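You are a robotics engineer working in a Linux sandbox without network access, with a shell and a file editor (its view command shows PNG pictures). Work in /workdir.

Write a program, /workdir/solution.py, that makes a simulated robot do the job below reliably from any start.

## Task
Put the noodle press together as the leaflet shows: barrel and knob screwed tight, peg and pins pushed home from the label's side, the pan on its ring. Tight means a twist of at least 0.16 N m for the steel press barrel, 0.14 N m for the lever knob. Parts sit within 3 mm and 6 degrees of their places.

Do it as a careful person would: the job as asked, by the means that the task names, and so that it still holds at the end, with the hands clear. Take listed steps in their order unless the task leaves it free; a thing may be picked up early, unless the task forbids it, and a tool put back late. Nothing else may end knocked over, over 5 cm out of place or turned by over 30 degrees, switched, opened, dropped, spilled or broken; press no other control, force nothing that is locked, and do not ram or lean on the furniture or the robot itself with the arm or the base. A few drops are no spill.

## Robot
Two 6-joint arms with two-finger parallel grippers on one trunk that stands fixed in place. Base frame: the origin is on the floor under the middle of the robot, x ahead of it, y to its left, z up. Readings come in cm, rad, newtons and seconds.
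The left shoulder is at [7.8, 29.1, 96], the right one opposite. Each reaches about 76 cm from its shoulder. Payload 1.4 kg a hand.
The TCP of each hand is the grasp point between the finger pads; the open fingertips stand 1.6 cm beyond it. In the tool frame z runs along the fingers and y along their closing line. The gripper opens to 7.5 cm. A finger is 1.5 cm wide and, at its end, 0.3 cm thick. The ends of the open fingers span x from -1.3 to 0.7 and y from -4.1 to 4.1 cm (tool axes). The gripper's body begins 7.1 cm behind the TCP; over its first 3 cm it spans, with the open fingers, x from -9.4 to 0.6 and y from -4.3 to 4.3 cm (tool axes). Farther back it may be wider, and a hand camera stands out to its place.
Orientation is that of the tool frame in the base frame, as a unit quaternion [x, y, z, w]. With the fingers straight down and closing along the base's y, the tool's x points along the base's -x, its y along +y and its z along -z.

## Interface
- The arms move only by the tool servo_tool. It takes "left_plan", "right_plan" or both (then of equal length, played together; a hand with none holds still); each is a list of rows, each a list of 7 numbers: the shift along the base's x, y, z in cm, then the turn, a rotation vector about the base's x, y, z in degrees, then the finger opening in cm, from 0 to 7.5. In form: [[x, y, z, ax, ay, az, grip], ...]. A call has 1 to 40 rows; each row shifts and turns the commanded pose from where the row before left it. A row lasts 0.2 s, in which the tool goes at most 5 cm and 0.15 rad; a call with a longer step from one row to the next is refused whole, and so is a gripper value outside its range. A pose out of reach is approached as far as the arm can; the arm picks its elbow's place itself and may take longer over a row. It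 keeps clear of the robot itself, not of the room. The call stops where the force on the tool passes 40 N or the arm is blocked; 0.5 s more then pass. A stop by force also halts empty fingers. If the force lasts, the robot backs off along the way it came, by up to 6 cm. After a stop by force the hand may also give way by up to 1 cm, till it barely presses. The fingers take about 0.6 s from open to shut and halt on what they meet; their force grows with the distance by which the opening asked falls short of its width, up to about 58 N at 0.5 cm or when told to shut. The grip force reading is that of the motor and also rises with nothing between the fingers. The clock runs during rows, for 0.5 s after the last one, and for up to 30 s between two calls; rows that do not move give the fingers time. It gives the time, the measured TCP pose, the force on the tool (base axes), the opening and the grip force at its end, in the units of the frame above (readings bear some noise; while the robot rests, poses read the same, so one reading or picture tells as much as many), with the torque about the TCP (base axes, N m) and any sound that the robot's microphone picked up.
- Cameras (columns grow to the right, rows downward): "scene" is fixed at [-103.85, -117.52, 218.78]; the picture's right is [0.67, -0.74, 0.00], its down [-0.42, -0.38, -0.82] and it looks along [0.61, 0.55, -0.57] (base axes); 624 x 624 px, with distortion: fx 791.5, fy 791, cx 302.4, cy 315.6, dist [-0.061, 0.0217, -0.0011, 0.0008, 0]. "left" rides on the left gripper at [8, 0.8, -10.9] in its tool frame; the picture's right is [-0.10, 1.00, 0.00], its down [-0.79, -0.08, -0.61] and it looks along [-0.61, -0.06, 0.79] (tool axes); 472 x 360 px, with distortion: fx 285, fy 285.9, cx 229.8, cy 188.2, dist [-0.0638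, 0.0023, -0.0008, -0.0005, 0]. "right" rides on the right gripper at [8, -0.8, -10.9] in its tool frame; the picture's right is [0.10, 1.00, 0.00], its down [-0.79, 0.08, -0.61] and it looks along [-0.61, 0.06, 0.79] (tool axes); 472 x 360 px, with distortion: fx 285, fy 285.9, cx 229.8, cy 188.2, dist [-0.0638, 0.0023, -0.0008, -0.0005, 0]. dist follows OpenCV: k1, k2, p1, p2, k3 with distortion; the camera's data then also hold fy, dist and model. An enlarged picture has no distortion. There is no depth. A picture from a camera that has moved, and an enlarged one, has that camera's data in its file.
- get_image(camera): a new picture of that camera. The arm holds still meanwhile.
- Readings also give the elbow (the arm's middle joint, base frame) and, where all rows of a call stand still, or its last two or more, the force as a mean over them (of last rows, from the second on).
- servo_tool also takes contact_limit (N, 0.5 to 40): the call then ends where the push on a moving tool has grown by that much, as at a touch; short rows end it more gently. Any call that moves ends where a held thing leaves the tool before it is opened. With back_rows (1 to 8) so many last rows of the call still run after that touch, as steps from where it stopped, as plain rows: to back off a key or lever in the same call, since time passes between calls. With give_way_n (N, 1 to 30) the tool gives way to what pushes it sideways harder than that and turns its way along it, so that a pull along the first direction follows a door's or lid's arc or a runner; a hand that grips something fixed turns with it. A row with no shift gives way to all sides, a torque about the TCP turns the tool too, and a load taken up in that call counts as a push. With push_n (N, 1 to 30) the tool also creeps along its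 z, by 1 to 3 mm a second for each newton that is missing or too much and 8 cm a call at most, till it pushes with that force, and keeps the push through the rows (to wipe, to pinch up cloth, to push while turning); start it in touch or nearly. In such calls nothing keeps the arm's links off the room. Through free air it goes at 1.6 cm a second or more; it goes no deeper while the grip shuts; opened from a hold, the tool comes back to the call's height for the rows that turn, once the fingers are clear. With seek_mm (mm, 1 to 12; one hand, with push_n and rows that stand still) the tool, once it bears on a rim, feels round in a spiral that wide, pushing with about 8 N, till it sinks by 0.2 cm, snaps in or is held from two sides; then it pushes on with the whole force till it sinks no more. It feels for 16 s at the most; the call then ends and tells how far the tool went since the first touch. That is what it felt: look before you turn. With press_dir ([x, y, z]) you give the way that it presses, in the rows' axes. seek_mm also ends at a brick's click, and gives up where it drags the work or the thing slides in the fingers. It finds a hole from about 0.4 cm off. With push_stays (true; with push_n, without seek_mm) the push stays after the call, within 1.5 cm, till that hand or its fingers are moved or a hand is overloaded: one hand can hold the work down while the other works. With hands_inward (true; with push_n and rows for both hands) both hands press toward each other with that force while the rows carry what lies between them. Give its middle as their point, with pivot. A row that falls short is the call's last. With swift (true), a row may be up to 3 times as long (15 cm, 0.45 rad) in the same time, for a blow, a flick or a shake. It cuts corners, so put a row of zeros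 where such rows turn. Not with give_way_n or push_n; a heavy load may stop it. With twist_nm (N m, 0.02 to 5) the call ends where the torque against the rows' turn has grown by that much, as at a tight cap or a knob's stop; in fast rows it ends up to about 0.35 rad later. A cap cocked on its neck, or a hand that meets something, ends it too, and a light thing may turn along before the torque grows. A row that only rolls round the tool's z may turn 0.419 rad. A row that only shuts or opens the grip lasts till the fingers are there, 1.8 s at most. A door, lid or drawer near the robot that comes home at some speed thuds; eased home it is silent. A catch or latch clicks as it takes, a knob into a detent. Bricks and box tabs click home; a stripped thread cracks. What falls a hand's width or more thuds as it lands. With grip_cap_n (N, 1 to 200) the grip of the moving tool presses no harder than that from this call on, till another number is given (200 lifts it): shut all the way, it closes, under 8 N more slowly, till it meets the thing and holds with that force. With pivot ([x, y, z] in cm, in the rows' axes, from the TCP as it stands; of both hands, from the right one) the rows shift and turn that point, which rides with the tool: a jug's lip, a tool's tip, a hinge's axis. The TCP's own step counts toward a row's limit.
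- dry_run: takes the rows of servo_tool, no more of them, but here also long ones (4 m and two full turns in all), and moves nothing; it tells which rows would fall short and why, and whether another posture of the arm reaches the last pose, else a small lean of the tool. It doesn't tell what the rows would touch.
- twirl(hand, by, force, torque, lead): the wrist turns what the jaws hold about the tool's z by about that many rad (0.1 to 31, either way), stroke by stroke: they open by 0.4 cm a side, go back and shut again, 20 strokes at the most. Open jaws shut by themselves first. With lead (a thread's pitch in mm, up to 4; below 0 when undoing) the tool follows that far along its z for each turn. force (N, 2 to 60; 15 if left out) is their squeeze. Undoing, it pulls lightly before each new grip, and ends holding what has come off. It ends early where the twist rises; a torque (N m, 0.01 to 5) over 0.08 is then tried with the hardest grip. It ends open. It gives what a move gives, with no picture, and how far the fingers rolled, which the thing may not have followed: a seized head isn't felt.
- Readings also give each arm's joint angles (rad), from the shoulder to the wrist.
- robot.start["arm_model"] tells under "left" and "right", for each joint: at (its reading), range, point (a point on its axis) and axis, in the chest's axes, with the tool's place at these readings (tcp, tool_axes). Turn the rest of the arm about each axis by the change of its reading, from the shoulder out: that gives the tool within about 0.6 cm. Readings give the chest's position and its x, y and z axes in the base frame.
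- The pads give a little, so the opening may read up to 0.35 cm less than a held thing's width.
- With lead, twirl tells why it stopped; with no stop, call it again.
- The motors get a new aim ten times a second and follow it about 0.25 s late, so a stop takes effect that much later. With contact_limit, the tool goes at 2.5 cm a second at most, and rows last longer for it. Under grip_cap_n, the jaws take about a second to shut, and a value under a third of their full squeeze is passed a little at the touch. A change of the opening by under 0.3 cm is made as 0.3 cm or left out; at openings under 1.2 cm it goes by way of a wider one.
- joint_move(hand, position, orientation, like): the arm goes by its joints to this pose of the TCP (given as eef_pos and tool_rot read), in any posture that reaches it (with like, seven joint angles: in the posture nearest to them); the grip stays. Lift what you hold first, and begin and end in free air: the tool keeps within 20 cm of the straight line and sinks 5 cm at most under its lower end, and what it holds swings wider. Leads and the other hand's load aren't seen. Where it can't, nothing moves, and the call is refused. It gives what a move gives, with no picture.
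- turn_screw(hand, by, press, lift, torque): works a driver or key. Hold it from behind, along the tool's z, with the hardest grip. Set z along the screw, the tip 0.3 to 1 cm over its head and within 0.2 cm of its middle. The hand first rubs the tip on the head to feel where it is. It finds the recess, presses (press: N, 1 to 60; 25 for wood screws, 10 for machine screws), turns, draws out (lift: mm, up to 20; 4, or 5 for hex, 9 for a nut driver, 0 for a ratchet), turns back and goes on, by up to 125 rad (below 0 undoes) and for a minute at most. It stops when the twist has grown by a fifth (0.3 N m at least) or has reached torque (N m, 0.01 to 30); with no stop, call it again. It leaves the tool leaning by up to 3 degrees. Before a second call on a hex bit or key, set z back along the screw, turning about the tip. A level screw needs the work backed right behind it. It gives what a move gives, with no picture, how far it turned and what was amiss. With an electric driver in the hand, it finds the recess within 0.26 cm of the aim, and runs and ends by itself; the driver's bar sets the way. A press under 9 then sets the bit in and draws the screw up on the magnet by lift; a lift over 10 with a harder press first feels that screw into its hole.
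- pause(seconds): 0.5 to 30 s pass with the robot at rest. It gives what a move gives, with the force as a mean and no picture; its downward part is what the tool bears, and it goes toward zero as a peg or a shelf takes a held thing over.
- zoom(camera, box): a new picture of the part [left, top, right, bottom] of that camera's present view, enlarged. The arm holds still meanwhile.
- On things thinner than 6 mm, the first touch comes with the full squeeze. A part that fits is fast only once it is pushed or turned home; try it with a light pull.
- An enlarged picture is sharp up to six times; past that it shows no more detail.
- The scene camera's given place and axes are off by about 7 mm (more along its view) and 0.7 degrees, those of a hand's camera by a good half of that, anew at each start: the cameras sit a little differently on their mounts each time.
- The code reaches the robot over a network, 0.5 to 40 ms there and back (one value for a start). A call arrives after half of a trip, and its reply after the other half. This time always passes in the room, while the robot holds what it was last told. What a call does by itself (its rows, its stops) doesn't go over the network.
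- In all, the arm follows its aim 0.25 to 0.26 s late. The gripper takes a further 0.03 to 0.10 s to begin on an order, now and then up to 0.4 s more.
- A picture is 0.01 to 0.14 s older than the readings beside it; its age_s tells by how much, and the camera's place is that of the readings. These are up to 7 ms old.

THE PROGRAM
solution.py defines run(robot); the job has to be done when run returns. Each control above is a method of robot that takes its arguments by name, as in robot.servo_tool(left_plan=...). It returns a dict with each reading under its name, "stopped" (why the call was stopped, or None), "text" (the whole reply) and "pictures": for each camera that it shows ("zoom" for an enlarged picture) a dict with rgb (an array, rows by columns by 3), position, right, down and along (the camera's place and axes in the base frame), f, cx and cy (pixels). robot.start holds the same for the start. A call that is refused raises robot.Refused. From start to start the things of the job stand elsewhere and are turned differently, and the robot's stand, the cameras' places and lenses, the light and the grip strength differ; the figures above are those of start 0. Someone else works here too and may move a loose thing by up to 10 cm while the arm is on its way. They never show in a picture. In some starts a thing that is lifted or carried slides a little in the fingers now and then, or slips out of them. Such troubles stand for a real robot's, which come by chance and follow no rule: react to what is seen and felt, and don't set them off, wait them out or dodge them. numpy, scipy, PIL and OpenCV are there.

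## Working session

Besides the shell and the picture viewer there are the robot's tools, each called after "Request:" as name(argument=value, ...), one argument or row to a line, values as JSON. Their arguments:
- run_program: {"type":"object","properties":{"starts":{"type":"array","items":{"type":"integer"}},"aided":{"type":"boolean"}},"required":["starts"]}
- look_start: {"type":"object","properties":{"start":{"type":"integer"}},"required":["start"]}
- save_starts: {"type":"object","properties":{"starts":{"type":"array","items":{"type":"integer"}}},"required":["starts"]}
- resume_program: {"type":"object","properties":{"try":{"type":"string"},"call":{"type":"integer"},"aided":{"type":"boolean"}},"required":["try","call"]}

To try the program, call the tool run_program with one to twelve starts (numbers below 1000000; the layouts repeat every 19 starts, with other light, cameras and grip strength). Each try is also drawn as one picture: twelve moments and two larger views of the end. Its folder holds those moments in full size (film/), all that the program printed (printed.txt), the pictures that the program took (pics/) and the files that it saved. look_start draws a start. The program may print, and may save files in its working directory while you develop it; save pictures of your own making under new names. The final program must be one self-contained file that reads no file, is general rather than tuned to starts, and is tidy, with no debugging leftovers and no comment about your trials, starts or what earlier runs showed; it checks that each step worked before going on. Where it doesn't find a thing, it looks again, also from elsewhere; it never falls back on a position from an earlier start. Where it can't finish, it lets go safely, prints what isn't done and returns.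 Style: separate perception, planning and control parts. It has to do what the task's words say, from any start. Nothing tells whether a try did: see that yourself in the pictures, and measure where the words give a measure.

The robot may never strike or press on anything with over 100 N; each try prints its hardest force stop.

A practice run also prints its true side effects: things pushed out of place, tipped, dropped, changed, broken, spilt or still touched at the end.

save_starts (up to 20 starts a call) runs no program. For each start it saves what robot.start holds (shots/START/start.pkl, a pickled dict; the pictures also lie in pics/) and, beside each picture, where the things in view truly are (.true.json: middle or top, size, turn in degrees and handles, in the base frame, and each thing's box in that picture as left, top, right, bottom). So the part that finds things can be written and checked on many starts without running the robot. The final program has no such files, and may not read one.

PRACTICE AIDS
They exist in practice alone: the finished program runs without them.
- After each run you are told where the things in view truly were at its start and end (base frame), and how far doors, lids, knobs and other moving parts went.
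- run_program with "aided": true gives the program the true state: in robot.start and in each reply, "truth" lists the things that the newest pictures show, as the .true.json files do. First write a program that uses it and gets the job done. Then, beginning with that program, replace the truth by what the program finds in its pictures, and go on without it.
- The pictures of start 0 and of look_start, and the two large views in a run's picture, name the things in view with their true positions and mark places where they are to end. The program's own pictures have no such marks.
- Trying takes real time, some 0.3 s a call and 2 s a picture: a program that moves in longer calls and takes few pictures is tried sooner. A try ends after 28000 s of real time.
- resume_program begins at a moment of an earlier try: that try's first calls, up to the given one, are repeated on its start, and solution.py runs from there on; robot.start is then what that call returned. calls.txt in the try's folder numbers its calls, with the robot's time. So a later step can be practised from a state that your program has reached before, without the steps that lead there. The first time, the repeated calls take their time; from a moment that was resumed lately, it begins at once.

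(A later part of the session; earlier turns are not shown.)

View /workdir/runs/053_start175/film.png

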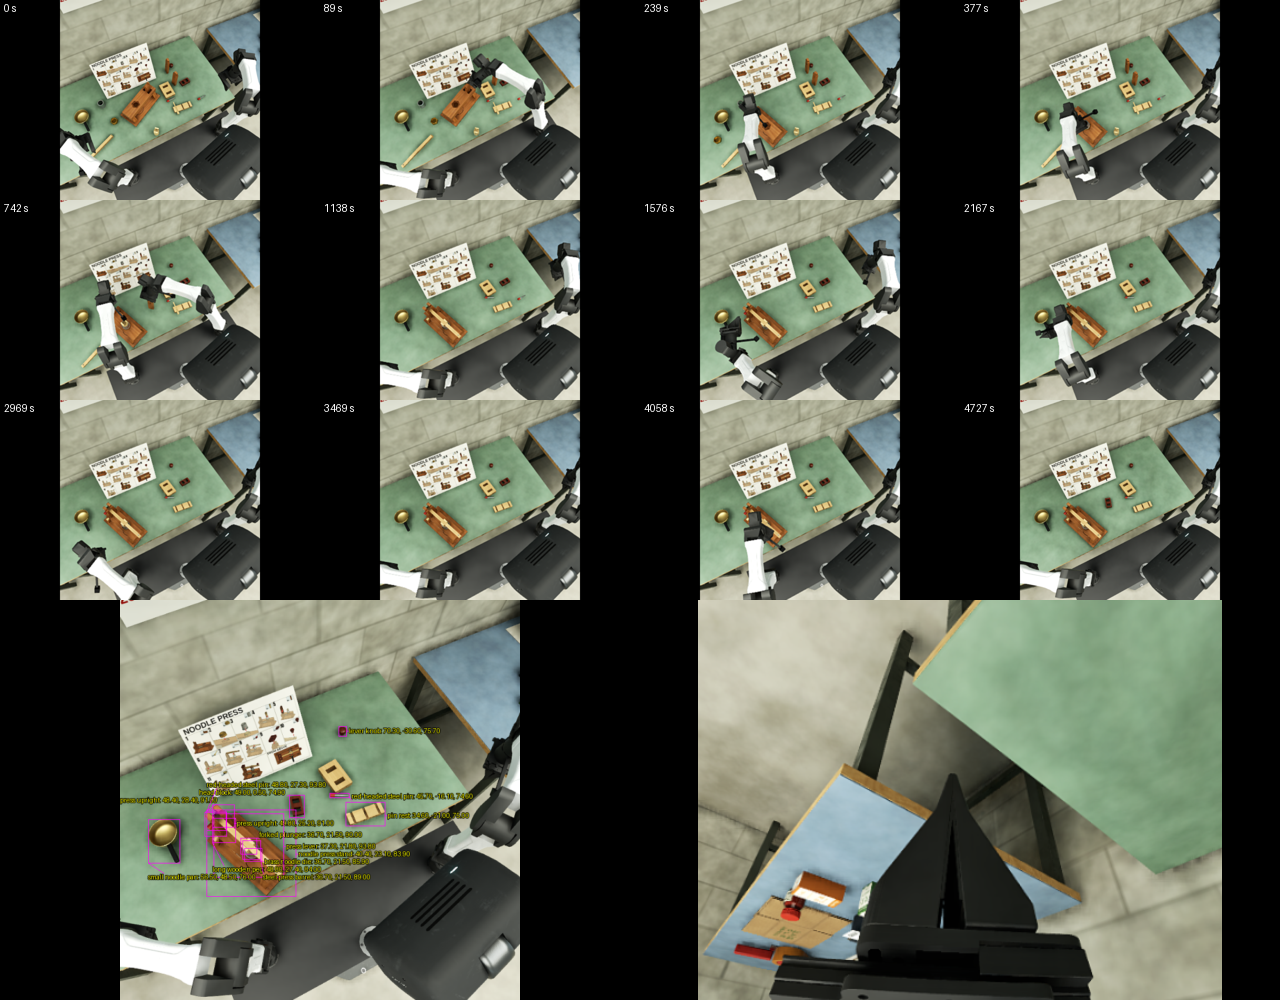

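```bash
cd /workdir; tail -150 runs/053_start175/calls.txt | cut -c1-170; ls runs/053_start175/pics | tail -40
```

```text
1921 4424.6 s joint_move
1922 4424.7 s get_image
1923 4428.0 s servo_tool
1924 4428.1 s get_image
1925 4432.0 s servo_tool
1926 4432.1 s get_image
1927 4437.8 s servo_tool
1928 4445.0 s servo_tool
1929 4445.1 s get_image
1930 4449.8 s servo_tool
1931 4450.6 s joint_move
1932 4450.6 s get_image
1933 4454.6 s servo_tool
1934 4454.6 s get_image
1935 4458.6 s servo_tool
1936 4458.6 s get_image
1937 4467.2 s servo_tool
1938 4468.6 s servo_tool
1939 4468.6 s get_image
1940 4472.3 s servo_tool
1941 4472.4 s get_image
1942 4477.5 s servo_tool
1943 4478.3 s joint_move
1944 4478.3 s get_image
1945 4481.5 s servo_tool
1946 4481.5 s get_image
1947 4490.4 s servo_tool
1948 4491.3 s servo_tool
1949 4491.3 s get_image
1950 4496.1 s servo_tool
1951 4500.7 s servo_tool
1952 4505.5 s servo_tool
1953 4505.5 s get_image
1954 4507.7 s servo_tool
1955 4507.7 s get_image
1956 4510.9 s servo_tool
1957 4511.6 s joint_move
1958 4511.6 s get_image
1959 4517.6 s servo_tool
1960 4521.4 s servo_tool
1961 4522.1 s joint_move
1962 4522.2 s get_image
1963 4529.4 s servo_tool
1964 4529.4 s get_image
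1965 4532.2 s servo_tool
1966 4532.2 s get_image
1967 4538.3 s servo_tool
1968 4542.3 s servo_tool
1969 4542.4 s get_image
1970 4545.1 s servo_tool
1971 4545.1 s get_image
1972 4548.1 s servo_tool
1973 4548.1 s get_image
1974 4556.6 s servo_tool
1975 4557.3 s joint_move
1976 4557.3 s get_image
1977 4561.1 s servo_tool
1978 4565.3 s servo_tool
1979 4566.0 s joint_move
1980 4566.1 s get_image
1981 4571.8 s servo_tool
1982 4571.9 s get_image
1983 4574.2 s servo_tool
1984 4574.2 s get_image
1985 4577.0 s servo_tool
1986 4577.0 s get_image
1987 4584.9 s servo_tool
1988 4585.6 s joint_move
1989 4588.7 s servo_tool
1990 4588.7 s get_image
1991 4592.1 s servo_tool
1992 4592.1 s get_image
1993 4594.8 s servo_tool
1994 4594.8 s get_image
1995 4597.4 s servo_tool
1996 4597.4 s get_image
1997 4599.7 s servo_tool
1998 4599.8 s get_image
1999 4602.3 s servo_tool
2000 4603.1 s joint_move
2001 4603.1 s get_image
2002 4605.2 s servo_tool
2003 4605.3 s get_image
2004 4612.5 s servo_tool
2005 4612.5 s get_image
2006 4615.9 s servo_tool
2007 4615.9 s get_image
2008 4619.7 s servo_tool
2009 4620.5 s joint_move
2010 4625.4 s servo_tool
2011 4625.4 s get_image
2012 4627.6 s servo_tool
2013 4627.6 s get_image
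2014 4631.8 s servo_tool
2015 4631.8 s get_image
2016 4634.4 s servo_tool
2017 4634.4 s get_image
2018 4636.4 s servo_tool
2019 4636.4 s get_image
2020 4639.1 s servo_tool
2021 4639.2 s get_image
2022 4642.7 s servo_tool
2023 4643.5 s joint_move
2024 4643.5 s get_image
2025 4647.6 s servo_tool
2026 4647.7 s get_image
2027 4650.0 s servo_tool
2028 4650.1 s get_image
2029 4656.8 s servo_tool
2030 4661.1 s servo_tool
2031 4661.1 s get_image
2032 4663.4 s servo_tool
2033 4663.5 s get_image
2034 4666.2 s servo_tool
2035 4666.3 s get_image
2036 4668.6 s servo_tool
2037 4668.6 s get_image
2038 4670.8 s servo_tool
2039 4670.8 s get_image
2040 4677.0 s servo_tool
2041 4677.7 s joint_move
2042 4677.8 s get_image
2043 4680.1 s servo_tool
2044 4680.1 s get_image
2045 4684.1 s servo_tool
2046 4684.2 s get_image
2047 4686.7 s servo_tool
2048 4686.8 s get_image
2049 4690.7 s servo_tool
2050 4695.1 s servo_tool
2051 4695.2 s get_image
2052 4697.5 s servo_tool
2053 4698.2 s joint_move
2054 4698.3 s get_image
2055 4700.2 s servo_tool
2056 4700.3 s get_image
2057 4702.6 s servo_tool
2058 4702.6 s get_image
2059 4704.8 s servo_tool
2060 4704.8 s get_image
2061 4709.6 s servo_tool
2062 4709.6 s get_image
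2063 4713.6 s servo_tool
2064 4713.6 s get_image
2065 4716.0 s servo_tool
2066 4716.0 s get_image
2067 4718.6 s servo_tool
2068 4718.6 s get_image
2069 4725.9 s servo_tool
2070 4726.7 s joint_move
951_left.json
951_left.png
953_left.json
953_left.png
955_left.json
955_left.png
958_left.json
958_left.png
961_right.json
961_right.png
963_right.json
963_right.png
965_right.json
965_right.png
968_right.json
968_right.png
970_right.json
970_right.png
972_right.json
972_right.png
974_right.json
974_right.png
976_right.json
976_right.png
980_right.json
980_right.png
984_left.json
984_left.png
986_left.json
986_left.png
989_left.json
989_left.png
991_left.json
991_left.png
993_left.json
993_left.png
995_left.json
995_left.png
999_left.json
999_left.png
```

```bash
cd /workdir; cat src/d_room.py; cat src/c2_finder.py
```

```text
# ======================================================================================
# Perception 3: what is believed about the bench
# ======================================================================================

FIXTURES = ("leaflet", "block", "rest")
INVENTORY = ("leaflet", "pan", "lever", "block", "rest", "upright", "upright", "plunger", "head", "die", "knob",
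             "peg", "pin", "pin", "barrel")

# The space that things may fill as long as their places are not known.
UNSEEN = (Shape().box(0, 100, -100, 100, 60, 95.5, edges=False).box(64, 100, -100, 100, 60, 103, edges=False)
          .box(74, 100, -100, 100, 60, 180, edges=False))
UNSEEN_PRESS = Shape().box(-23, 6, -15, 15, 0, 26, edges=False)
WALL = Shape().box(0, 30, -120, 120, 60, 200, edges=False)
REACH_AREA = np.array([(x, y) for x in np.arange(15, 80, 2.5) for y in np.arange(-60, 86, 2.5)])


class Room:
    """The things whose places are known, and the kinds of those that are missing."""

    def __init__(self):
        self.bodies, self.seated, self.stand = [], {}, None
        self.missing, self.last_seen = list(INVENTORY), []
        self.obstacles, self.top = [], True
        self.bench = self.off_bench = np.zeros((0, 2))

    def loose(self):
        return [b for b in self.bodies if b.carrier is None and b is not self.stand and b.kind not in FIXTURES]

    def solids(self, but=()):
        """Shapes, poses and extra berths of all that stands still."""
        found = list(self.obstacles)
        for body in self.bodies:
            if body not in but and (body.carrier is None or body.carrier is self.stand):
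                free = body.carrier is None and body is not self.stand
                found.append((body.shape, body.pose(), free * (0.6 if body.kind == "upright" else 0.2)))
        return found

    def unknown(self):
        """The solids that missing things may lie within."""
        found = [(UNSEEN, np.eye(4), 0.0)] if self.missing else []
        if "stand" in self.missing and self.seated:
            found.append((UNSEEN_PRESS, self.stand.pose(), 0.0))
        return found

    def map_bench(self, top):
        """Take over the cells of the bench's top; a wall may stand behind its far edge."""
        cells = np.argwhere(np.ones(CELLS, bool)[::3, ::3]) * 3
        inside, rim = (cv2.morphologyEx(top.astype(np.uint8), op, np.ones((7, 7)))[tuple(cells.T)] > 0
                       for op in (cv2.MORPH_ERODE, cv2.MORPH_GRADIENT))
        self.top, self.bench, self.off_bench = top, CORNER + CELL * cells[inside], CORNER + CELL * cells[rim]
        self.obstacles = [(WALL, shift(self.bench[:, 0].max(), 0, 0), 0.0)]

    def lose(self, body):
        if body is not self.stand:
            self.bodies.remove(body)
        elif "stand" in self.missing:
            return
        self.last_seen.append(body.middle())
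        self.missing.append(body.kind)

    def check(self, pictures):
        """Give up the belief in things on the bench whose places show the bare bench."""
        for body in [b for b in self.bodies if b.carrier is None and b.kind not in self.missing]:
            paint, bare, counts = colour_agreement(pictures, body, self.bodies)
            if body is self.stand and sum(counts) > 12000 and bare > 0.15:
                self.lose(body)
            elif sum(counts) > 150 and bare > paint + 0.15:
                stand_on_bench(body, body.pose(), on_top(0.5, 3))
                if fit([p for p, count in zip(pictures, counts) if count > 30], [body], self.bodies)[body][0] < 0.42:
                    self.lose(body)

    def seek(self, pictures, upset):
        """Look for the missing things and give those found. Upset ones may lie on any side, also on the stand's base."""
        if "stand" in self.missing:
            others = [b for b in self.bodies if b.carrier is None and b is not self.stand]
            found = Finder(pictures, others, self.top).find("stand", [np.eye(4)], 3)
            if found is None:
                return []
            stand_on_bench(self.stand, found.pose(), on_top(0.3, 2))
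            self.missing.remove("stand")
        finder, known = Finder(pictures, self.bodies, self.top), len(self.bodies)
        for kind in sorted(self.missing, key=INVENTORY.index):
            rests = [moved(rest, height * Z) for height in (0.0, 1.6) for rest in rest_poses(kind)]
            found = finder.find(kind, rests, lean=2.5) if upset and kind not in FIXTURES else finder.find(kind, rests[:1])
            if found is not None:
                finder.accept(found)
                self.bodies.append(found)
                self.missing.remove(kind)
        if not self.missing:
            self.last_seen = []
        return self.bodies[known:]


# ======================================================================================
# Perception 2: finding things anywhere on the bench by their colour and outline
# ======================================================================================

CELL, CORNER, CELLS = 0.5, np.array([12.0, -64.0]), np.array([176, 312])
PAINTS = {"stand": ["brown"], "upright": ["brown"], "head": ["red"], "knob": ["red"], "barrel": ["steel"],
          "leaflet": ["grey"], "pin": ["red", "steel"], "pan": ["yellow", "steel"]}

# The directions in a part that can point down when it lies still, the usual one first.
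DOWNS = {
    "die": [-Z, Z, Y],
    "barrel": [-Z, Z, (1, 0, 0.055)],
    "plunger": [-Z, X, Y, X + Y, X - Y, Z],
    "upright": [-Z, Y, X],
    "lever": [-Z, Y, -Y, (0.1, 0, 1), (-0.01, 0, 1)],
    "head": [-Z, X, Y],
    "knob": [-Z, X, (1, 0, -0.44), (0.75, 0, 1), Z],
    "pan": [-Z, Z],
    "pin": [(0, 0.079, -1), -Y],
    "peg": [(0, 0.05, -1), -Y],
}
GROOVES = [turn(Z, angle) @ shift(x, -2.5, 1.6) for x in (-5, 0, 5) for angle in (0, np.pi)]
PERIODS = {"die": 60, "barrel": 1, "knob": 1, "plunger": 180, "upright": 180, "head": 180, "rest": 180, "block": 180,
           "stand": 180}


def resting(kind, down):
    """The pose of a thing on a top at z = 0 with one of its directions pointing down."""
    down = np.array(down, float)
    axis = np.cross(down, -Z)
    pose = turn(axis / norm(axis) if norm(axis) else X, np.arccos(-down[2] / norm(down)))
    lowest = apply(pose, np.vstack(SHAPES[kind].hulls))[:, 2].min()
    return shift(0, 0, -lowest * (norm(down + Z) > 0)) @ pose


def rest_poses(kind):
    return [resting(kind, down) for down in DOWNS.get(kind, [-Z])]


def on_top(shift_spread, turn_spread, lean=0.1):
    """Spread of a thing that lies on the bench, about a level pivot."""
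    return spread6((shift_spread, shift_spread, 0.02 + lean / 10), (lean, lean, turn_spread))


def stand_on_bench(body, pose, spread):
    pivot = shift(*apply(pose, body.shape.middle)[:2], BENCH)
    body.put(pivot, spread, inv(pivot) @ pose)


def colour_agreement(pictures, body, others):
    """The shares of a body's visible silhouettes that have its paint and the bench's, and the pixels of each."""
    own, bare, counts = 0.0, 0.0, []
    for picture in pictures:
        mask = picture.silhouette(body.shape, picture.view_of(body))
        if mask.any():
            eye, paints = picture.pose()[:3, 3], picture.paints()
            mask &= picture.open_view([b for b in others if b is not body and
                                       norm(b.middle() - eye) - b.shape.radius < norm(body.middle() - eye)], 0)
            own += sum(paints[p][mask].sum() for p in set(PAINTS.get(body.kind, ["yellow"])))
            bare += np.maximum(paints["green"][mask] - 2.0 * paints["steel"][mask], 0).sum()
        counts.append(mask.sum())
    return own / 255 / max(sum(counts), 1), bare / 255 / max(sum(counts), 1), counts


class Finder:
    """Searches a set of pictures for things that the known bodies do not account for."""

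    def __init__(self, pictures, known, allowed=True):
        self.pictures, self.known, self.allowed = pictures, list(known), allowed
        self.open = [p.open_view(known) for p in pictures]
        for picture, mask in zip(pictures, self.open):
            v, u = np.indices(mask.shape)
            rays = np.dstack([(np.dstack([u, v]) - picture.centre) / picture.focal, np.ones(mask.shape)])
            mask &= rays @ picture.pose()[2, :3] < -0.3 * norm(rays)

    def accept(self, body):
        self.known.append(body)
        for picture, mask in zip(self.pictures, self.open):
            mask &= ~picture.silhouette(body.shape, picture.view_of(body), 2)

    def votes(self, paints, heights):
        """For cells at some heights over the bench: the share of views with each paint, and their number."""
        sums = np.zeros((len(heights), *CELLS, 4), np.float32)
        for picture, mask in zip(self.pictures, self.open):
            layers = np.dstack([picture.paints()[p] for p in (paints * 3)[:3]] + [np.full(mask.shape, 255, np.uint8)])
            layers *= mask[..., None]
            camera = picture.intrinsics() @ inv(picture.pose())[:3]
            for total, height in zip(sums, heights):
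                cells = np.array([[0, CELL, CORNER[0]], [CELL, 0, CORNER[1]], [0, 0, BENCH + height], [0, 0, 1]])
                total += cv2.warpPerspective(layers, camera @ cells, tuple(int(n) for n in CELLS[::-1]),
                                             flags=cv2.INTER_LINEAR | cv2.WARP_INVERSE_MAP)
        views = sums[..., 3] / 255
        return {p: sums[..., i] / 255 / (views + 0.3) for i, p in enumerate(paints)}, views

    def bench(self):
        """The cells of the bench's top."""
        shares, views = self.votes(["green"], [0.0])
        green = ((shares["green"][0] > 0.45) & (views[0] > 0.9)).astype(np.uint8)
        _, labels, stats, _ = cv2.connectedComponentsWithStats(cv2.morphologyEx(green, cv2.MORPH_OPEN, np.ones((5, 5))))
        large = 1 + np.flatnonzero(stats[1:, cv2.CC_STAT_AREA] > 0.15 * stats[1:, cv2.CC_STAT_AREA].max(initial=0))
        cells = cv2.findNonZero(np.isin(labels, large).astype(np.uint8))
        return green > 0 if cells is None else cv2.fillConvexPoly(green * 0, cv2.convexHull(cells), 1) > 0

    def candidates(self, kind, rest, count):
        """The poses, of a thing that lies in a given way, which the colours speak for most."""
        shape, random = SHAPES[kind], np.random.default_rng(0)
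        rest = shift(*-apply(rest, shape.middle)[:2], 0) @ rest
        corners = apply(rest, np.vstack(shape.hulls))
        low, high = corners.min(0) - (2, 2, 0), corners.max(0) + (2, 2, 0)
        large = kind in ("stand", "leaflet")
        high[2], samples = (1.0, 200) if large else (high[2], 70)
        step = 0.5 if high[2] - low[2] < 3 else 1.0
        heights = np.arange(low[2] + step / 2 + 0.1, high[2], step)
        points = random.uniform(low, high, (8000, 3))
        level = random.integers(len(heights), size=len(points))
        points[:, 2] = heights[level]
        local = apply(inv(rest), points)
        depths = np.array([(local @ p[:, :3].T + p[:, 3]).max(-1) for p in shape.planes])
        paints = list(dict.fromkeys(PAINTS.get(kind, ["yellow"])))
        shares, _ = self.votes(paints + ["green"], heights)
        groups = [(np.flatnonzero((depths[i::len(paints)] < -0.08).any(0))[:samples],
                   1.5 * shares[p] if p == "steel" else shares[p] - 1.2 * shares["green"], 1 / (1 + i))
                  for i, p in enumerate(paints)]
        shell = np.flatnonzero(np.abs(depths.min(0) - 1.3) < 0.6)[:samples]
        groups.append((shell, 0.5 * shares["green"] - shares[paints[0]], 0.4 + 0.4 * len(paints)))
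        cells = np.argwhere((cv2.dilate(groups[0][1].max(0), np.ones((13, 13) if kind == "pin" else (5, 5))) > 0.3) & self.allowed)
        cells = cells[(cells % (2 if large else 1) == 0).all(1)]
        period = PERIODS.get(kind, 360) if abs(rest[2, 2]) > 0.9 else 360
        yaws = np.linspace(0, period * DEG, int(period * DEG * min(shape.radius, 12) / 0.7) + 1, endpoint=False)
        if kind == "leaflet":
            yaws = yaws[np.sin(yaws) < -0.8]
        scores = np.zeros((len(yaws), len(cells)), np.float32)
        for chosen, field, weight in groups:
            field = np.pad(field, ((0, 0), (60, 60), (60, 60)))
            starts, strides = (cells + 60) @ (field.shape[2], 1), np.array([field.shape[2], 1])
            for score, yaw in zip(scores, yaws):
                offsets = np.round(apply(turn(Z, yaw), points[chosen])[:, :2] / CELL).astype(int) @ strides
                score += weight * field.ravel()[starts + (offsets + level[chosen] * field[0].size)[:, None]].mean(0)
        found = []
        least = max(0.05, 0.6 * scores.max(initial=0) - 0.05)
        while len(found) < count and scores.max(initial=0) > least:
            k, i = np.unravel_index(scores.argmax(), scores.shape)
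            found.append((float(scores[k, i]), on_bench(*(CORNER + CELL * cells[i]), yaws[k]) @ rest))
            alike = np.abs(wrap(yaws - yaws[k], period * DEG)) < 0.6
            scores[np.ix_(alike, norm(cells - cells[i]) * CELL < 1.5 + shape.radius / 4)] = 0
        return found

    def is_borne(self, body):
        """Whether a body rests on the bench or on a known thing."""
        under = apply(body.pose(), body.shape.skin) - 0.6 * Z
        return under[:, 2].min() < BENCH or any(b.shape.distance(apply(inv(b.pose()), under)).min() < 0 for b in self.known)

    def best_pictures(self, body, count):
        sizes = [(p.silhouette(body.shape, p.view_of(body)) & mask).sum() for p, mask in zip(self.pictures, self.open)]
        return [self.pictures[i] for i in np.argsort(sizes)[::-1][:count] if sizes[i] > 60]

    def judge(self, kind, candidates, lean):
        """Fit a body at each candidate's pose; gives the score, the quality and the body of those that will do."""
        for colour, pose in candidates:
            body = Body(kind, np.eye(4), np.ones(6))
            angle = 10 if kind == "die" else np.clip(40 / body.shape.radius, 3, 8)
            stand_on_bench(body, pose, on_top(0.5 + body.shape.radius / 25, angle, lean))
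            if self.is_borne(body):
                pictures = self.best_pictures(body, 5)
                quality, edges = fit(pictures, [body], self.known)[body]
                paint, green, _ = colour_agreement(pictures, body, self.known)
                if quality > 0.4 and edges > 30 and paint > min(0.3, 1.5 - 2 * quality):
                    yield quality + 0.4 * (paint - green) + 0.2 * colour, quality, body

    def find(self, kind, rests, count=4, lean=0.1):
        """The best-fitting body of a kind, or None. Colours do not tell which way a squat thing on its side points."""
        candidates = [(colour + 0.25 * (rest is rests[0]), pose) for rest in rests
                      for colour, pose in self.candidates(kind, rest, count if rest is rests[0] else 2)]
        middles = [(colour, pose, shift(*apply(pose, SHAPES[kind].middle))) for colour, pose in candidates]
        spun = [(colour, middle @ spin @ inv(middle) @ pose) for colour, pose, middle in middles for spin in turns(Z, 15)[1:]
                if abs(pose[2, 2]) < 0.9 and SHAPES[kind].radius < 5]
        if kind in ("pin", "peg"):
            candidates += [(0.85, b.pose() @ groove) for b in self.known if b.kind == "rest" for groove in GROOVES]
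        if kind == "die":
            candidates = [(colour, pose @ turn(Z, a * DEG)) for colour, pose in candidates for a in (0, 20, 40)]
        if kind == "stand":
            candidates = [(colour, pose @ end) for colour, pose in candidates for end in turns(Z, 2)]
        found = list(self.judge(kind, candidates, lean))
        if all(quality < 0.6 for _, quality, _ in found):
            found += self.judge(kind, spun, lean)
        return max(found, key=lambda f: f[0])[2] if found else None


HELD_SPREAD = spread6((0.3, 0.06, 0.35), (0.8, 3.5, 0.8))


def fit_held(pictures, body, bodies):
    """Fit a part in the fingers, which may have slid down or swung; gives the fit's quality."""
    body.loosen(HELD_SPREAD)
    held, down = body.pivot @ body.rest, -body.carrier.tool()[2, :3] * (1, 0, 1)
    droop = np.copysign(DEG, np.cross(apply(held, body.shape.middle), down)[1])
    guesses = [(d, 0) for d in (0, 0.8, 1.6, 2.4, 3.2)] + [*itertools.product((0, 0.8), (10, 20, 32)), (0, -8), (0, -18)]
    tries = []
    for slide, angle in guesses:
        body.put(np.eye(4), HELD_SPREAD, turn(Y, droop * angle) @ moved(held, slide * down), body.carrier)
        quality, count = fit(pictures, [body], bodies)[body]
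        tries.append((quality * count / (count + 15) + 0.04 * (not tries), quality, body.local()))
    _, quality, best = max(tries, key=lambda t: t[0])
    body.put(np.eye(4), HELD_SPREAD, best, body.carrier)
    return quality


def rough_stands(pictures):
    """Poses of the stand by its colour alone, which needs no calibration, and each one end for end."""
    return [pose @ end for _, pose in Finder(pictures, []).candidates("stand", np.eye(4), 2) for end in turns(Z, 2)]


def adjust(pictures, bodies):
    """Fit bodies, arms and cameras to the pictures; gives the matches, picture by picture."""
    adjustment = Adjustment([b.error for b in bodies] + [u for p in pictures for u in p.unknowns])
    matches = []
    for picture in pictures:
        match = adjustment.match(picture, bodies[0], bodies, 1.5 if matches else 1.0)
        if match.quality > 0.45:
            matches.append(match)
            adjustment.solve(matches, rounds=1)
    for widen in (3.0, 2.0):
        matches = [adjustment.match(p, b, bodies, widen) for p in pictures for b in bodies]
        adjustment.solve([m for m in matches if m.quality > 0.45])
    return matches


def calibrate(pictures, guesses):
    """Calibrate the arms and cameras on pictures of the stand; gives the stand and each picture's agreement."""
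    unknowns, tries = [u for p in pictures for u in p.unknowns], []
    for first, guess in itertools.product((0, 2), guesses):
        assign(unknowns, [0 * u.value for u in unknowns])
        stand = Body("stand", guess, on_top(2.0, 6.0))
        matches = adjust(pictures[first:] + pictures[:first], [stand])
        agreement = np.array([m.agreement() if m.count else 0.0 for m in matches])
        tries.append((agreement.mean(), stand, agreement, [u.value for u in unknowns]))
        if agreement.min() > 0.48 and agreement.mean() > 0.62:
            break
    _, stand, agreement, values = max(tries, key=lambda t: t[0])
    assign(unknowns, values)
    return stand, agreement
```

```bash
cd /workdir; cat src/g_job.py | head -520
```

```text
# ======================================================================================
# The job
# ======================================================================================

WEIGHTS = {"die": 2.2, "barrel": 2.2, "pan": 1.5, "upright": 0.6, "lever": 0.6, "plunger": 0.5}
TIGHT = 0.38
GRIPPED = ("peg", "pin", "plunger")
FAINT = ("peg", "pin", "barrel")
# Ever firmer stirs on a rim: the push and the sway (N), and how near to its line (cm) the tip has to be.
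STIRS = ((0.7, 1.2, 0.35), (4.0, 1.2, 0.13), (2.5, 2.8, 0.3), (7.0, 3.2, 0.15))
PLAY = {"upright": spread6(0.03, (0.6, 0.6, 0.5)), "plunger": spread6(0.04, (0.3, 0.3, 2.5)),
        "lever": spread6((0.15, 0.06, 0.04), (0.5, 0.2, 0.4))}
SEATED_SPREAD = {"peg": spread6((0.05, 0.8, 0.05), 0.5), "pin": spread6((0.08, 0.8, 0.08), 0.8),
                 "pan": spread6((0.3, 0.3, 0.02), (0.1, 0.1, 3))}


def say(*words):
    print(*words)


class Job:
    def __init__(self, robot):
        self.rig, self.room = Rig(robot), Room()
        self.arms = self.rig.arms
        self.planner = Planner(self.room, self.arms)
        self.done, self.attempt, self.trouble = set(), 0, None
        self.sights, self.focus, self.fast = [], None, False

    # ---- moving about

    def go(self, arm, q):
        """Travel to some joint angles; the other arm makes way if it has to and carries nothing."""
        other = self.rig.other(arm)
        if not arm.held and arm.width > arm.grip + 0.5:
            wanted, arm.grip = arm.grip, arm.width
            if not self.planner.can_shut(arm, wanted):
                say("cannot shut", arm.hand)
                self.park(arm)
            self.rig.set_grip(arm, wanted)
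        try:
            corners = self.planner.path(arm, q)
        except Stuck:
            if other.held or is_parked(other):
                raise
            self.rig.travel(other, self.planner.path(other, PARKED))
            corners = self.planner.path(arm, q)
        self.rig.travel(arm, corners)

    def park(self, arm):
        if not is_parked(arm):
            self.go(arm, parking(arm))

    def rise(self, arm):
        """Bring the hand above all that may stand on the bench, by the way that it has most room on."""
        tool, lid = arm.tool(), Space(arm, self.room.unknown(), None, arm.width)
        if lid.gaps(arm.joints()) > 1.0:
            return
        known = self.planner.space(arm, arm.width, other=self.rig.other(arm).joints(), load=True, unseen=False)
        q = arm.joints() + self.planner.random.normal(size=(3000, 6)) * (0.15, 0.4, 0.4, 0.5, 0.3, 0.3)
        q = q[known.room(q) > 0.1]
        q = q[np.minimum(lid.gaps(q), known.gaps(q)) > 1.5]
        costs = norm((arm.calibration.forward(q) - tool)[:, :2, 3]) + 4 * norm(q - arm.joints())
        for goal in q[np.argsort(costs)[:40]]:
            gaps = known.gaps(straight(arm.joints(), goal))
            if gaps.min() > min(gaps[0] - 0.1, FREE):
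                return self.rig.travel(arm, [arm.joints(), goal])
        self.rig.travel(arm, find_path(known, arm.joints(), q[costs.argmin()] if len(q) else parking(arm)))

    def begin_way(self, arm, way):
        """Go to the first pose of a way, with the other arm clear of all of it."""
        other, q = self.rig.other(arm), arm.calibration.inverse(way)
        if np.isnan(q).any():
            raise Stuck("out of the %s arm's reach" % arm.hand)
        space = self.planner.space(arm, 7.5, self.room.bodies, other.joints(), load=True)
        if space.gaps(q, bench=False).min() < 2.0:
            self.park(other)
        self.go(arm, q[0])

    # ---- looking

    def survey(self, count, area=REACH_AREA):
        """Pictures of an area of the bench, taken from above all that may stand on it."""
        pictures = []
        for arm in self.arms.values():
            points = area[SIDE[arm.hand] * (area[:, 1] - 14) > -10 - 20 * (len(area) < 500)]
            if len(points) and not arm.held:
                self.park(self.rig.other(arm))
                arm.grip = 0.0
                for q in self.planner.survey(arm, at_height(points[::len(points) // 250 + 1], BENCH), count):
                    self.go(arm, q)
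                    pictures.append(self.rig.picture(arm.hand))
        return pictures

    def study_stand(self, pose, count=6):
        """Pictures of the stand from many postures of each arm."""
        pictures = []
        for arm in list(self.arms.values())[::-1]:
            self.park(self.rig.other(arm))
            shun = []
            for along in np.resize([-5.0, 0.0, 5.0], count):
                self.go(arm, self.planner.view(arm, apply(pose, [(along, 0, 10)]), (22, 45), shun[-2:], lowest=25, roam=True))
                pictures.append(self.rig.picture(arm.hand))
                shun.append(pictures[-1].pose()[:3, 2])
        return pictures

    def study_part(self, body):
        """Pictures and close-ups of a part from up to three sides, to tell how it lies."""
        arm = min(self.arms.values(), key=lambda a: norm(arm_base(a.hand) - body.middle()) + 100 * bool(a.held))
        pictures, near = [], 14 + body.shape.radius
        while len(pictures) < 6:
            shun = [p.pose()[:3, 2] for p in pictures[::2]]
            try:
                self.go(arm, self.planner.view(arm, body.middle()[None], (near, near + 22), shun, [body], lowest=30))
            except Halted:
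                raise
            except Stuck:
                break
            pictures.append(self.rig.picture(arm.hand))
            pictures.append(self.rig.close_up(pictures[-1], body.middle(), 12 + 2 * body.shape.radius))
        return pictures

    def take_stock(self):
        """Calibrate the arms on the stand, then find the bench and all things on it."""
        room = self.room
        for _ in range(3):
            overview = self.survey(9)
            guesses = rough_stands(overview)
            if not guesses:
                continue
            closer = self.study_stand(guesses[0])
            stand, agreement = calibrate(closer, rough_stands(closer) + guesses)
            say("calibrated", agreement)
            if agreement.min() > 0.4 and agreement.mean() > 0.58:
                break
        else:
            raise Stuck("the stand can't be made out")
        if any(m.count > 100 and m.quality < 0.3 for m in adjust(closer + overview, [stand])):
            say("survey anew")
            overview = self.survey(9)
        pictures = closer + overview
        room.stand, room.bodies = stand, [stand]
        room.map_bench(Finder(pictures, [stand]).bench())
        room.seek(pictures, upset=False)
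        adjust(pictures, room.bodies)

    def search(self):
        """Look for missing things: first around their last places, then all over the bench."""
        room = self.room
        for count in (3, 4, 9, 9):
            if not room.missing or room.stand is None:
                return
            say("search", room.missing, count)
            for arm in self.arms.values():
                self.rise(arm)
            area = REACH_AREA
            if room.last_seen and count < 9:
                area = area[norm(area[:, None] - np.array(room.last_seen)[:, :2]).min(1) < 5 * count]
            pictures = self.survey(count, area)
            room.check(pictures)
            for body in room.seek(pictures, upset=True):
                if body.kind not in FIXTURES:
                    closer = self.study_part(body)
                    room.lose(body)
                    room.seek(closer + pictures, upset=True)
            say("found", [(b.kind, place_of(b.pose()), b.pose()[2, 2].round(2)) for b in room.bodies[-2:]])
        if "stand" in room.missing:
            raise Stuck("can't find the stand")
        say("GIVEN UP", room.missing)
        room.missing, room.last_seen = [], []

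    def refind(self, body, pictures, spread=0.6, angle=4.0):
        """Fit a thing on the bench anew; tells how far it was off, in cm."""
        before, fits = body.pose(), []
        for widen in (1, 2.5, 4):
            stand_on_bench(body, before, on_top(spread * widen, angle * widen, lean=0.5))
            quality, count = fit(pictures, [body], self.room.bodies)[body]
            say("refind", body.kind, round(quality, 2), count, body.error.value[[0, 1, 2, 5]])
            fits.append((quality * (count > 25) - 0.025 * (widen - 1), body.pose()))
            if fits[-1][0] > 0.6:
                break
        quality, pose = max(fits, key=lambda f: f[0])
        off = norm(apply(pose, body.shape.skin) - apply(before, body.shape.skin)).max()
        stand_on_bench(body, pose, on_top(spread, angle))
        paint, _, counts = colour_agreement(pictures, body, self.room.bodies)
        say("paint", body.kind, paint, sum(counts), quality)
        needed = (0.42 if body.kind in FAINT else 0.5) - 0.012 * self.attempt + 0.25 * (paint < 0.12 and sum(counts) > 150)
        if off > 2.5 or quality < needed:
            stand_on_bench(body, before, on_top(spread, angle))
            self.room.lose(body)
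        self.room.check(pictures)
        if self.room.missing:
            raise Stuck("the %s is not where it was" % self.room.missing[0])
        return off

    # ---- taking and putting down

    def close_on(self, transfer):
        """From before a thing, go in and shut the fingers on it.

        A hand that stays high may rest a finger on the bench or a neighbour, so it goes on with a narrower opening."""
        arm, body = transfer.arm, transfer.body
        tool, before = body.pose() @ transfer.grasp, arm.grip
        self.rig.glide(arm, backed(tool, 2.5))
        in_free_air = arm.bias, arm.friction
        self.rig.glide(arm, tool, pace=0.8)
        is_blocked = pose_error(arm.tool(), tool)[:3] @ tool[:3, 2] > 1.1
        while arm.grip and not is_blocked:
            self.rig.settle(arm, tool, within=0.16, angle=2.0, along=0.13, tries=3)
            arm.bias, arm.friction = in_free_air
            self.rig.relax(arm)
            stays_high = (arm.tool() - tool)[2, 3] > 0.22 and arm.grip > transfer.width + 1.2
            say("closing", stays_high, pose_error(arm.tool(), tool)[:3])
            self.rig.set_grip(arm, transfer.width + 0.8 if stays_high else 0.0)
        say("grip", body.kind, arm.hand, arm.width, pose_error(arm.tool(), tool))
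        if is_blocked or not max(transfer.width - 0.55, 0.3 * transfer.width) < arm.width < transfer.width + 0.3:
            self.rig.set_grip(arm, before)
            self.rig.glide(arm, backed(tool, 5.0))
            raise Stuck("missed the " + body.kind)

    def grip(self, transfer):
        arm, body = transfer.arm, transfer.body
        arm.grip, needed = opening(transfer.width), min(self.planner.clearance(transfer) - 0.3, 0.4)
        self.begin_way(arm, bench_ways(body.pose() @ transfer.grasp)[:3])
        if self.refind(body, [self.rig.picture(arm.hand)]) > 1.5 or not self.planner.clearance(transfer) > needed:
            raise Stuck("the %s has moved" % body.kind)
        try:
            self.close_on(transfer)
        except Stuck:
            self.room.lose(body)
            raise

    def take_up(self, transfer):
        arm, body = transfer.arm, transfer.body
        off = untwist(inv(arm.tool()) @ body.pose() @ transfer.grasp) * ALONG_PADS
        body.put(twist(off), HELD_SPREAD, inv(transfer.grasp), arm)
        arm.held, arm.weight, arm.held_width = body, WEIGHTS.get(body.kind, 0.2), transfer.width

    def pick(self, transfer):
        self.grip(transfer)
        self.take_up(transfer)
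        self.rig.glide(transfer.arm, moved(transfer.arm.tool(), 3.5 * Z), pace=0.9)

    def check_hold(self, arm, pictures):
        """See how the part sits in the fingers; tells how far it has slid, in cm."""
        body = arm.held
        before = body.local()
        quality = fit_held(pictures, body, self.room.bodies)
        slid = norm(apply(body.local(), body.shape.skin) - apply(before, body.shape.skin)).max()
        say("hold" if slid < 0.7 else "SLID", body.kind, quality, slid, untwist(body.local() @ inv(before)), "down", -arm.tool()[2, :3])
        return slid

    def let_go(self, arm, room=2.2, back=5.5):
        arm.held = None
        self.rig.relax(arm)
        self.rig.set_grip(arm, min(arm.width + room, 7.5))
        self.rig.glide(arm, backed(arm.tool(), back))

    def put_down(self, arm, spot):
        body = arm.held
        self.begin_way(arm, bench_ways(spot @ inv(body.local()))[::-1])
        self.check_hold(arm, [self.rig.picture(arm.hand)])
        tool, foot = spot @ inv(body.local()), apply(body.local(), np.zeros(3))
        self.rig.glide(arm, moved(tool, 0.6 * Z))
        self.rig.settle(arm, moved(tool, 0.6 * Z), foot, within=0.4, angle=0.8, along=0.2, tries=3)
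        self.rig.glide(arm, moved(arm.tool(), (tool[2, 3] - arm.tool()[2, 3] - 0.25) * Z), pace=0.3, free=False)
        stand_on_bench(body, moved(spot, np.r_[(arm.tool() - tool)[:2, 3], 0]), on_top(0.3, 3))
        self.let_go(arm)
        self.refind(body, [self.rig.picture(arm.hand)])

    def put_away(self, arm):
        """Lay down what a hand holds on a side that it rests on, or else just as it hangs from the fingers."""
        body = arm.held
        if body is None:
            return
        body.rest = body.rest @ min(SYMMETRY[body.kind], key=lambda like: (body.local() @ like)[2, 2])
        hanging = turn(X, np.pi) @ body.local()
        lift = max(-apply(hanging, body.shape.skin)[:, 2].min(), 2.0)
        for rest in rest_poses(body.kind) + [moved(hanging, lift * Z)]:
            transfer = self.planner.relay(body, rest, self.next_step(body), place_of(self.room.stand.pose())[None])
            if transfer:
                return self.put_down(arm, transfer.spot)
        raise Stuck("no place for the " + body.kind)

    def hand_over(self, give, take):
        """Right an upset part by passing it from one hand to the other."""
        giver, taker, body = give.arm, take.arm, give.body
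        self.pick(give)
        self.park(taker)
        self.go(giver, giver.calibration.inverse(give.spot @ give.grasp))
        self.check_hold(giver, [self.rig.picture(giver.hand)])
        taker.grip = opening(take.width)
        self.go(taker, taker.calibration.inverse(backed(body.pose() @ take.grasp, 5.5)))
        if self.check_hold(giver, [self.rig.picture(hand) for hand in HANDS]) < 1.2:
            self.close_on(take)
            self.take_up(take)
            self.let_go(giver, 1.2)
        holder = body.carrier
        self.park(self.rig.other(holder))
        self.put_away(holder)

    def next_step(self, body):
        return next(s for s in STEPS if s.kind == body.kind and s.name not in self.room.seated)

    def pull_nearer(self, body, arm, way, touch):
        arm.grip = 0.0
        self.begin_way(arm, way)
        before = body.middle()
        if self.refind(body, [self.rig.picture(arm.hand)]) > 1.5:
            raise Stuck("the %s has moved" % body.kind)
        way = moved(way, body.middle() - before)
        pull = (way[3] - way[1])[:3, 3]
        self.rig.glide(arm, moved(way[1], 0.6 * Z), pace=0.8)
        self.rig.settle(arm, moved(way[1], 0.6 * Z), touch, within=0.25, angle=3.0, along=0.3, tries=3)
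        for tool, force in ((way[1], -3.5 * Z), (way[3], -3.5 * Z + 1.5 * unit(pull))):
            self.rig.press({arm: (self.rig.line(arm, [moved(tool, -0.2 * Z)], 0.6), arm.wrench(force, touch))})
            say("pull", body.kind, arm.hand, pose_error(tool, arm.tool(), touch)[:3], arm.force)
        stand_on_bench(body, moved(body.pose(), pull), on_top(1.0, 10))
        self.rig.relax(arm)
        self.rig.glide(arm, moved(arm.tool(), 4 * Z))
        self.refind(body, [self.rig.picture(arm.hand)], 1.0, 10)

    def relay(self, body, keep_out, waiting=()):
        """Put a part elsewhere on the bench, upright if it can be; else move one that hems it in, or pull it nearer."""
        rests = rest_poses(body.kind)[:1] + halfway_poses(body.kind, body.pose())
        for leeway in (0.0, 0.35, 0.7):
            for rest in rests:
                transfer = self.planner.relay(body, rest, self.next_step(body), keep_out, waiting, leeway)
                if transfer:
                    say("relay", body.kind, transfer.arm.hand, place_of(transfer.spot), transfer.cost, leeway)
                    self.pick(transfer)
                    return self.put_down(transfer.arm, transfer.spot)
                transfers = rest is rests[0] and body.is_upset() and self.planner.handover(body, leeway)
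                if transfers:
                    say("handover", body.kind, transfers[0].arm.hand, transfers[0].spot[:3, 3], [t.grasp[:3, 2:].T.ravel() for t in transfers])
                    return self.hand_over(*transfers)
            if leeway:
                blockers = [b for give in (leeway - 0.35, leeway) for b in self.planner.blockers(body, give) if b not in waiting]
                if blockers:
                    return self.relay(blockers[0], keep_out, (*waiting, body))
                slide = self.planner.slide(body)
                if slide:
                    return self.pull_nearer(body, *slide)
        raise Stuck("no way to take the " + body.kind)

    # ---- moving the stand

    def drag(self, transfer, places):
        """Slide the stand by its post, stretch by stretch, with a look after each."""
        arm, stand = transfer.arm, self.room.stand
        self.grip(transfer)
        grasp = inv(stand.pose()) @ arm.tool()
        for stretch in np.array_split(places[1:], len(places) // 7 + 1) + [places[-1:]]:
            try:
                path = self.rig.line(arm, bench_poses(stretch) @ grasp, pace=1.5)
                tools = arm.calibration.forward(np.vstack([arm.joints(), path]))
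                self.rig.press({arm: (path, sliding_wrenches(tools @ inv(grasp), tools[:, :3, 3])[1:])})
            except Stuck:
                break
            finally:
                stand_on_bench(stand, on_bench(*place_of(arm.tool() @ inv(grasp))), on_top(0.7, 4, lean=1.0))
            quality, _ = fit([self.rig.picture(arm.hand)], [stand], self.room.bodies)[stand]
            say("drag lag", pose_error(arm.tool(), tools[-1]), arm.width, quality, stand.error.value)
            place = place_of(stand.pose())
            stand_on_bench(stand, on_bench(*place), on_top(0.7, 4))
            grasp = inv(stand.pose()) @ arm.tool()
            if (quality < 0.35 or norm((place - stretch[-1])[:2]) + 15 * abs(wrap(place[2] - stretch[-1][2])) > 4
                    or norm(grasp[:3, 3] - transfer.grasp[:3, 3]) > 0.9 or arm.width > transfer.width + 0.35):
                break
        self.let_go(arm)
        self.refind(stand, [self.rig.picture(arm.hand)])

    def place_stand(self):
        for _ in range(20):
            if self.planner.stand_is_placed():
                return
            places, blocking = self.planner.stand_route()
            blocking = blocking or self.planner.shadowed()
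            say("route", places[0], len(places), [b.kind for b in blocking])
            if blocking:
                self.relay(blocking[0], places)
            else:
                self.drag(*self.planner.strokes(places, first_only=True)[0])

    # ---- putting a part into the press

    def fetch(self, step):
        """Take up a step's part in a grasp that serves at the press, from a better place if need be."""
        self.place_stand()
        for leeway in (0.0, 0.0, 0.5, 0.5, 0.5):
            bodies = [b for b in self.room.loose() if b.kind == step.kind]
            if not bodies:
                self.room.missing.append(step.kind)
                raise Stuck("can't find the " + step.kind)
            transfers = [t for t in (self.planner.direct(b, step, leeway) for b in bodies) if t]
            if transfers:
                transfer = min(transfers, key=lambda t: t.cost)
                say("fetch", step.name, transfer.arm.hand, transfer.cost, transfer.grasp[:3, 2], "eye", round(np.arccos(-unit(apply(transfer.grasp, EYE))[1]) / DEG))
                self.pick(transfer)
                return transfer.arm
            self.relay(bodies[self.planner.random.integers(len(bodies))], place_of(self.room.stand.pose())[None])
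        raise Stuck("no grasp of the %s reaches the press" % step.kind)

    def inward(self, step):
        return self.room.stand.pose()[:3, :3] @ step.inward

    def guidance(self, step):
        """How far the parts that guide a step stand off their places, where its part meets them."""
        tip = apply(step.way[1], step.tip)
        guides = [self.room.seated[name] for name in step.guides]
        offset = sum((apply(b.pivot @ twist(b.error.value) @ inv(b.pivot), tip) - tip for b in guides), np.zeros(3))
        return offset / max(len(guides), 1)

    def way(self, arm, step):
        """The tool's poses on its part's way into the press, and the part's tip on the tool."""
        held = arm.held.local()
        return self.room.stand.pose() @ moved(step.way, self.guidance(step)) @ inv(held), apply(held, step.tip)

    def shortfall(self, arm, step):
        way, tip = self.way(arm, step)
        return pose_error(arm.tool(), way[-1], tip)[:3] @ self.inward(step)

    def watch(self, arm, step, point=None):
        """Bring the other hand's camera to where it sees the part meet the press, or a point of the press, from a new side."""
        other, inward = self.rig.other(arm), self.inward(step)
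        way = self.way(arm, step)[0] if arm.held else np.array([arm.tool()] * 2)
        self.focus = apply(self.room.stand.pose(), apply(step.way[1], step.tip) if point is None else point)
        points = self.focus - np.outer([-0.2, 1.5, 4.0] if arm.held and step.kind in DRIVEN else [-0.1, 0.7, 1.7], inward)
        eyes = [(way[1] @ arm.camera)[:3, 3]] + [p.pose()[:3, 3] for p in self.sights if p.camera == other.hand][:1]
        other.grip = 0.0
        self.go(other, self.planner.view(other, points, (16, 40), [unit(self.focus - eye) for eye in eyes] + [0.6 * inward],
                                         [self.room.seated.get(step.name)], arm.calibration.inverse(way),
                                         lowest=30 if step.kind == "pin" else 12))

    def look(self, *arms):
        """Add a picture and a close-up from each of these hands to the sights that still hold."""
        wide = [self.rig.picture(arm.hand) for arm in arms]
        earlier = [p for p in self.sights if not any(p.stance is arm.stance for arm in arms)]
        self.sights = wide + [self.rig.close_up(p, self.focus) for p in wide] + earlier[-4:]

    def measure(self, arm, step, body, spread):
        """Fit the press, the parts that guide a step, and its own part to the sights, all as one arm reads its pose."""
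        stand, slacks = self.room.stand, [p.stance.slack for p in self.sights if p.camera != arm.hand]
        for slack in slacks:
            slack.spread = spread6(0.25, 0.4)
        stand_on_bench(stand, on_bench(*place_of(stand.pose())), spread6((0.4, 0.4, 0.2), (0.3, 0.3, 1.5)))
        body.loosen(spread)
        guides = [self.room.seated[name] for name in step.guides]
        found = fit_jointly(self.sights, [stand, *guides, body], self.room.bodies, slacks)
        say("measure", [(round(q, 2), n) for q, n in found.values()], "stand", stand.error.value, "part", body.error.value,
            "slack", slacks[0].value, "guides", self.guidance(step))
        if max(quality * (count > 25) for quality, count in (found[b] for b in [stand, *guides])) < 0.4:
            self.room.lose(stand)
            raise Stuck("the stand is not where it was")
        return found[body]

    def line_up(self, arm, step):
        """Bring the held part to wait before its place, in that of its like turns which suits the arm best."""
        stand, body, other = self.room.stand, arm.held, self.rig.other(arm)
        for _ in range(3):
            costs = self.planner.seat_costs(arm, step, body, inv(body.local())[None], np.array([arm.held_width]),
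                                            stand.pose(), leeway=0.7 if step.kind in DRIVEN else 0.5)[0]
            say("line up", step.name, costs.min())
            if np.isinf(costs.min()):
                break
            body.rest = body.rest @ inv(SYMMETRY[step.kind][costs.argmin()])
            self.begin_way(arm, stand.pose() @ step.route @ inv(body.local()))
            self.sights = []
            self.watch(arm, step.stages[0])
            self.look(arm, other)
            slid = self.check_hold(arm, self.sights)
            if step.kind in SCREWED and body.local()[2, 2] > -np.cos(6 * DEG):
                break
            if slid < 1.2:
                self.measure(arm, step.stages[0], body, HELD_SPREAD)
                return
        self.put_away(arm)
        raise Stuck("the %s sits badly in the fingers" % body.kind)

    def approach(self, arm, step, aside=np.zeros(3)):
        """One joint alone moves the tip along a sure line, as friction locks the others.

        Gives the pose to hover at, that joint's step for each cm inward, and the line's direction."""
        way, tip = self.way(arm, step)
        q = arm.calibration.inverse(moved(way[1], aside + (step.hover + 0.1) * self.inward(step)))
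        if np.isnan(q).any():
            raise Stuck("out of the %s arm's reach" % arm.hand)
        slopes = jacobian(arm.hand, q, tip)[:3, :3].T
        joint = np.abs(unit(slopes) @ self.inward(step)).argmax()
        lead = np.eye(6)[joint] / (slopes[joint] @ self.inward(step))
        return arm.calibration.forward(q - (step.hover + 0.1) * lead), lead, unit(slopes[joint])

    def aim(self, arm, step, aside):
        """Bring the held part to hover right before its place, till a new look changes little."""
        for looks in range(5):
            if looks:
                self.look(arm, self.rig.other(arm))
                self.measure(arm, step, arm.held, 0.5 * HELD_SPREAD)
            (target, _, line), tip = self.approach(arm, step, aside), self.way(arm, step)[1]
            miss = pose_error(arm.tool(), target, tip)
            if norm(pose_error(arm.tool(), target)[:3]) > 0.7:
                self.rig.glide(arm, target, pace=0.6)
            self.rig.settle(arm, target, tip, 0.3, 1.3, axis=line, along=0.5, spin=step.spin, tries=3)
            left = self.rig.settle(arm, target, tip, step.aim, 2.0, axis=line, along=0.3, spin=step.spin, tries=12)
            if looks and left < 2 and norm(np.cross(miss[:3], line)) < 0.2 and norm(miss[3:]) < 3 * DEG:
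                break
        miss = pose_error(arm.tool(), target, tip)
        say("miss", in_stand(self, miss[:3] - line * (miss[:3] @ line)), in_stand(self, miss[3:]) / DEG, "line", in_stand(self, line), looks, left)

    def off_line(self, arm, step):
        """The shift that would bring the part's tip onto its way, in the directions in which that is narrow."""
        (way, tip), axes = self.way(arm, step), self.room.stand.pose()[:3, :3]
        return axes @ (step.narrow * (pose_error(arm.tool(), way[2], tip)[:3] @ axes))

    def touch(self, arm, step, wanted):
        """Advance the part till it is no more than wanted short of its seat, or stays on the rim."""
        lead, short, lag = self.approach(arm, step)[1], self.shortfall(arm, step), 0.0
        first = max(short - step.depth - 0.25, 0.1)
        self.rig.follow({arm: arm.joints() + np.outer([0.5, 1.0], first * lead)}, free=False)
```

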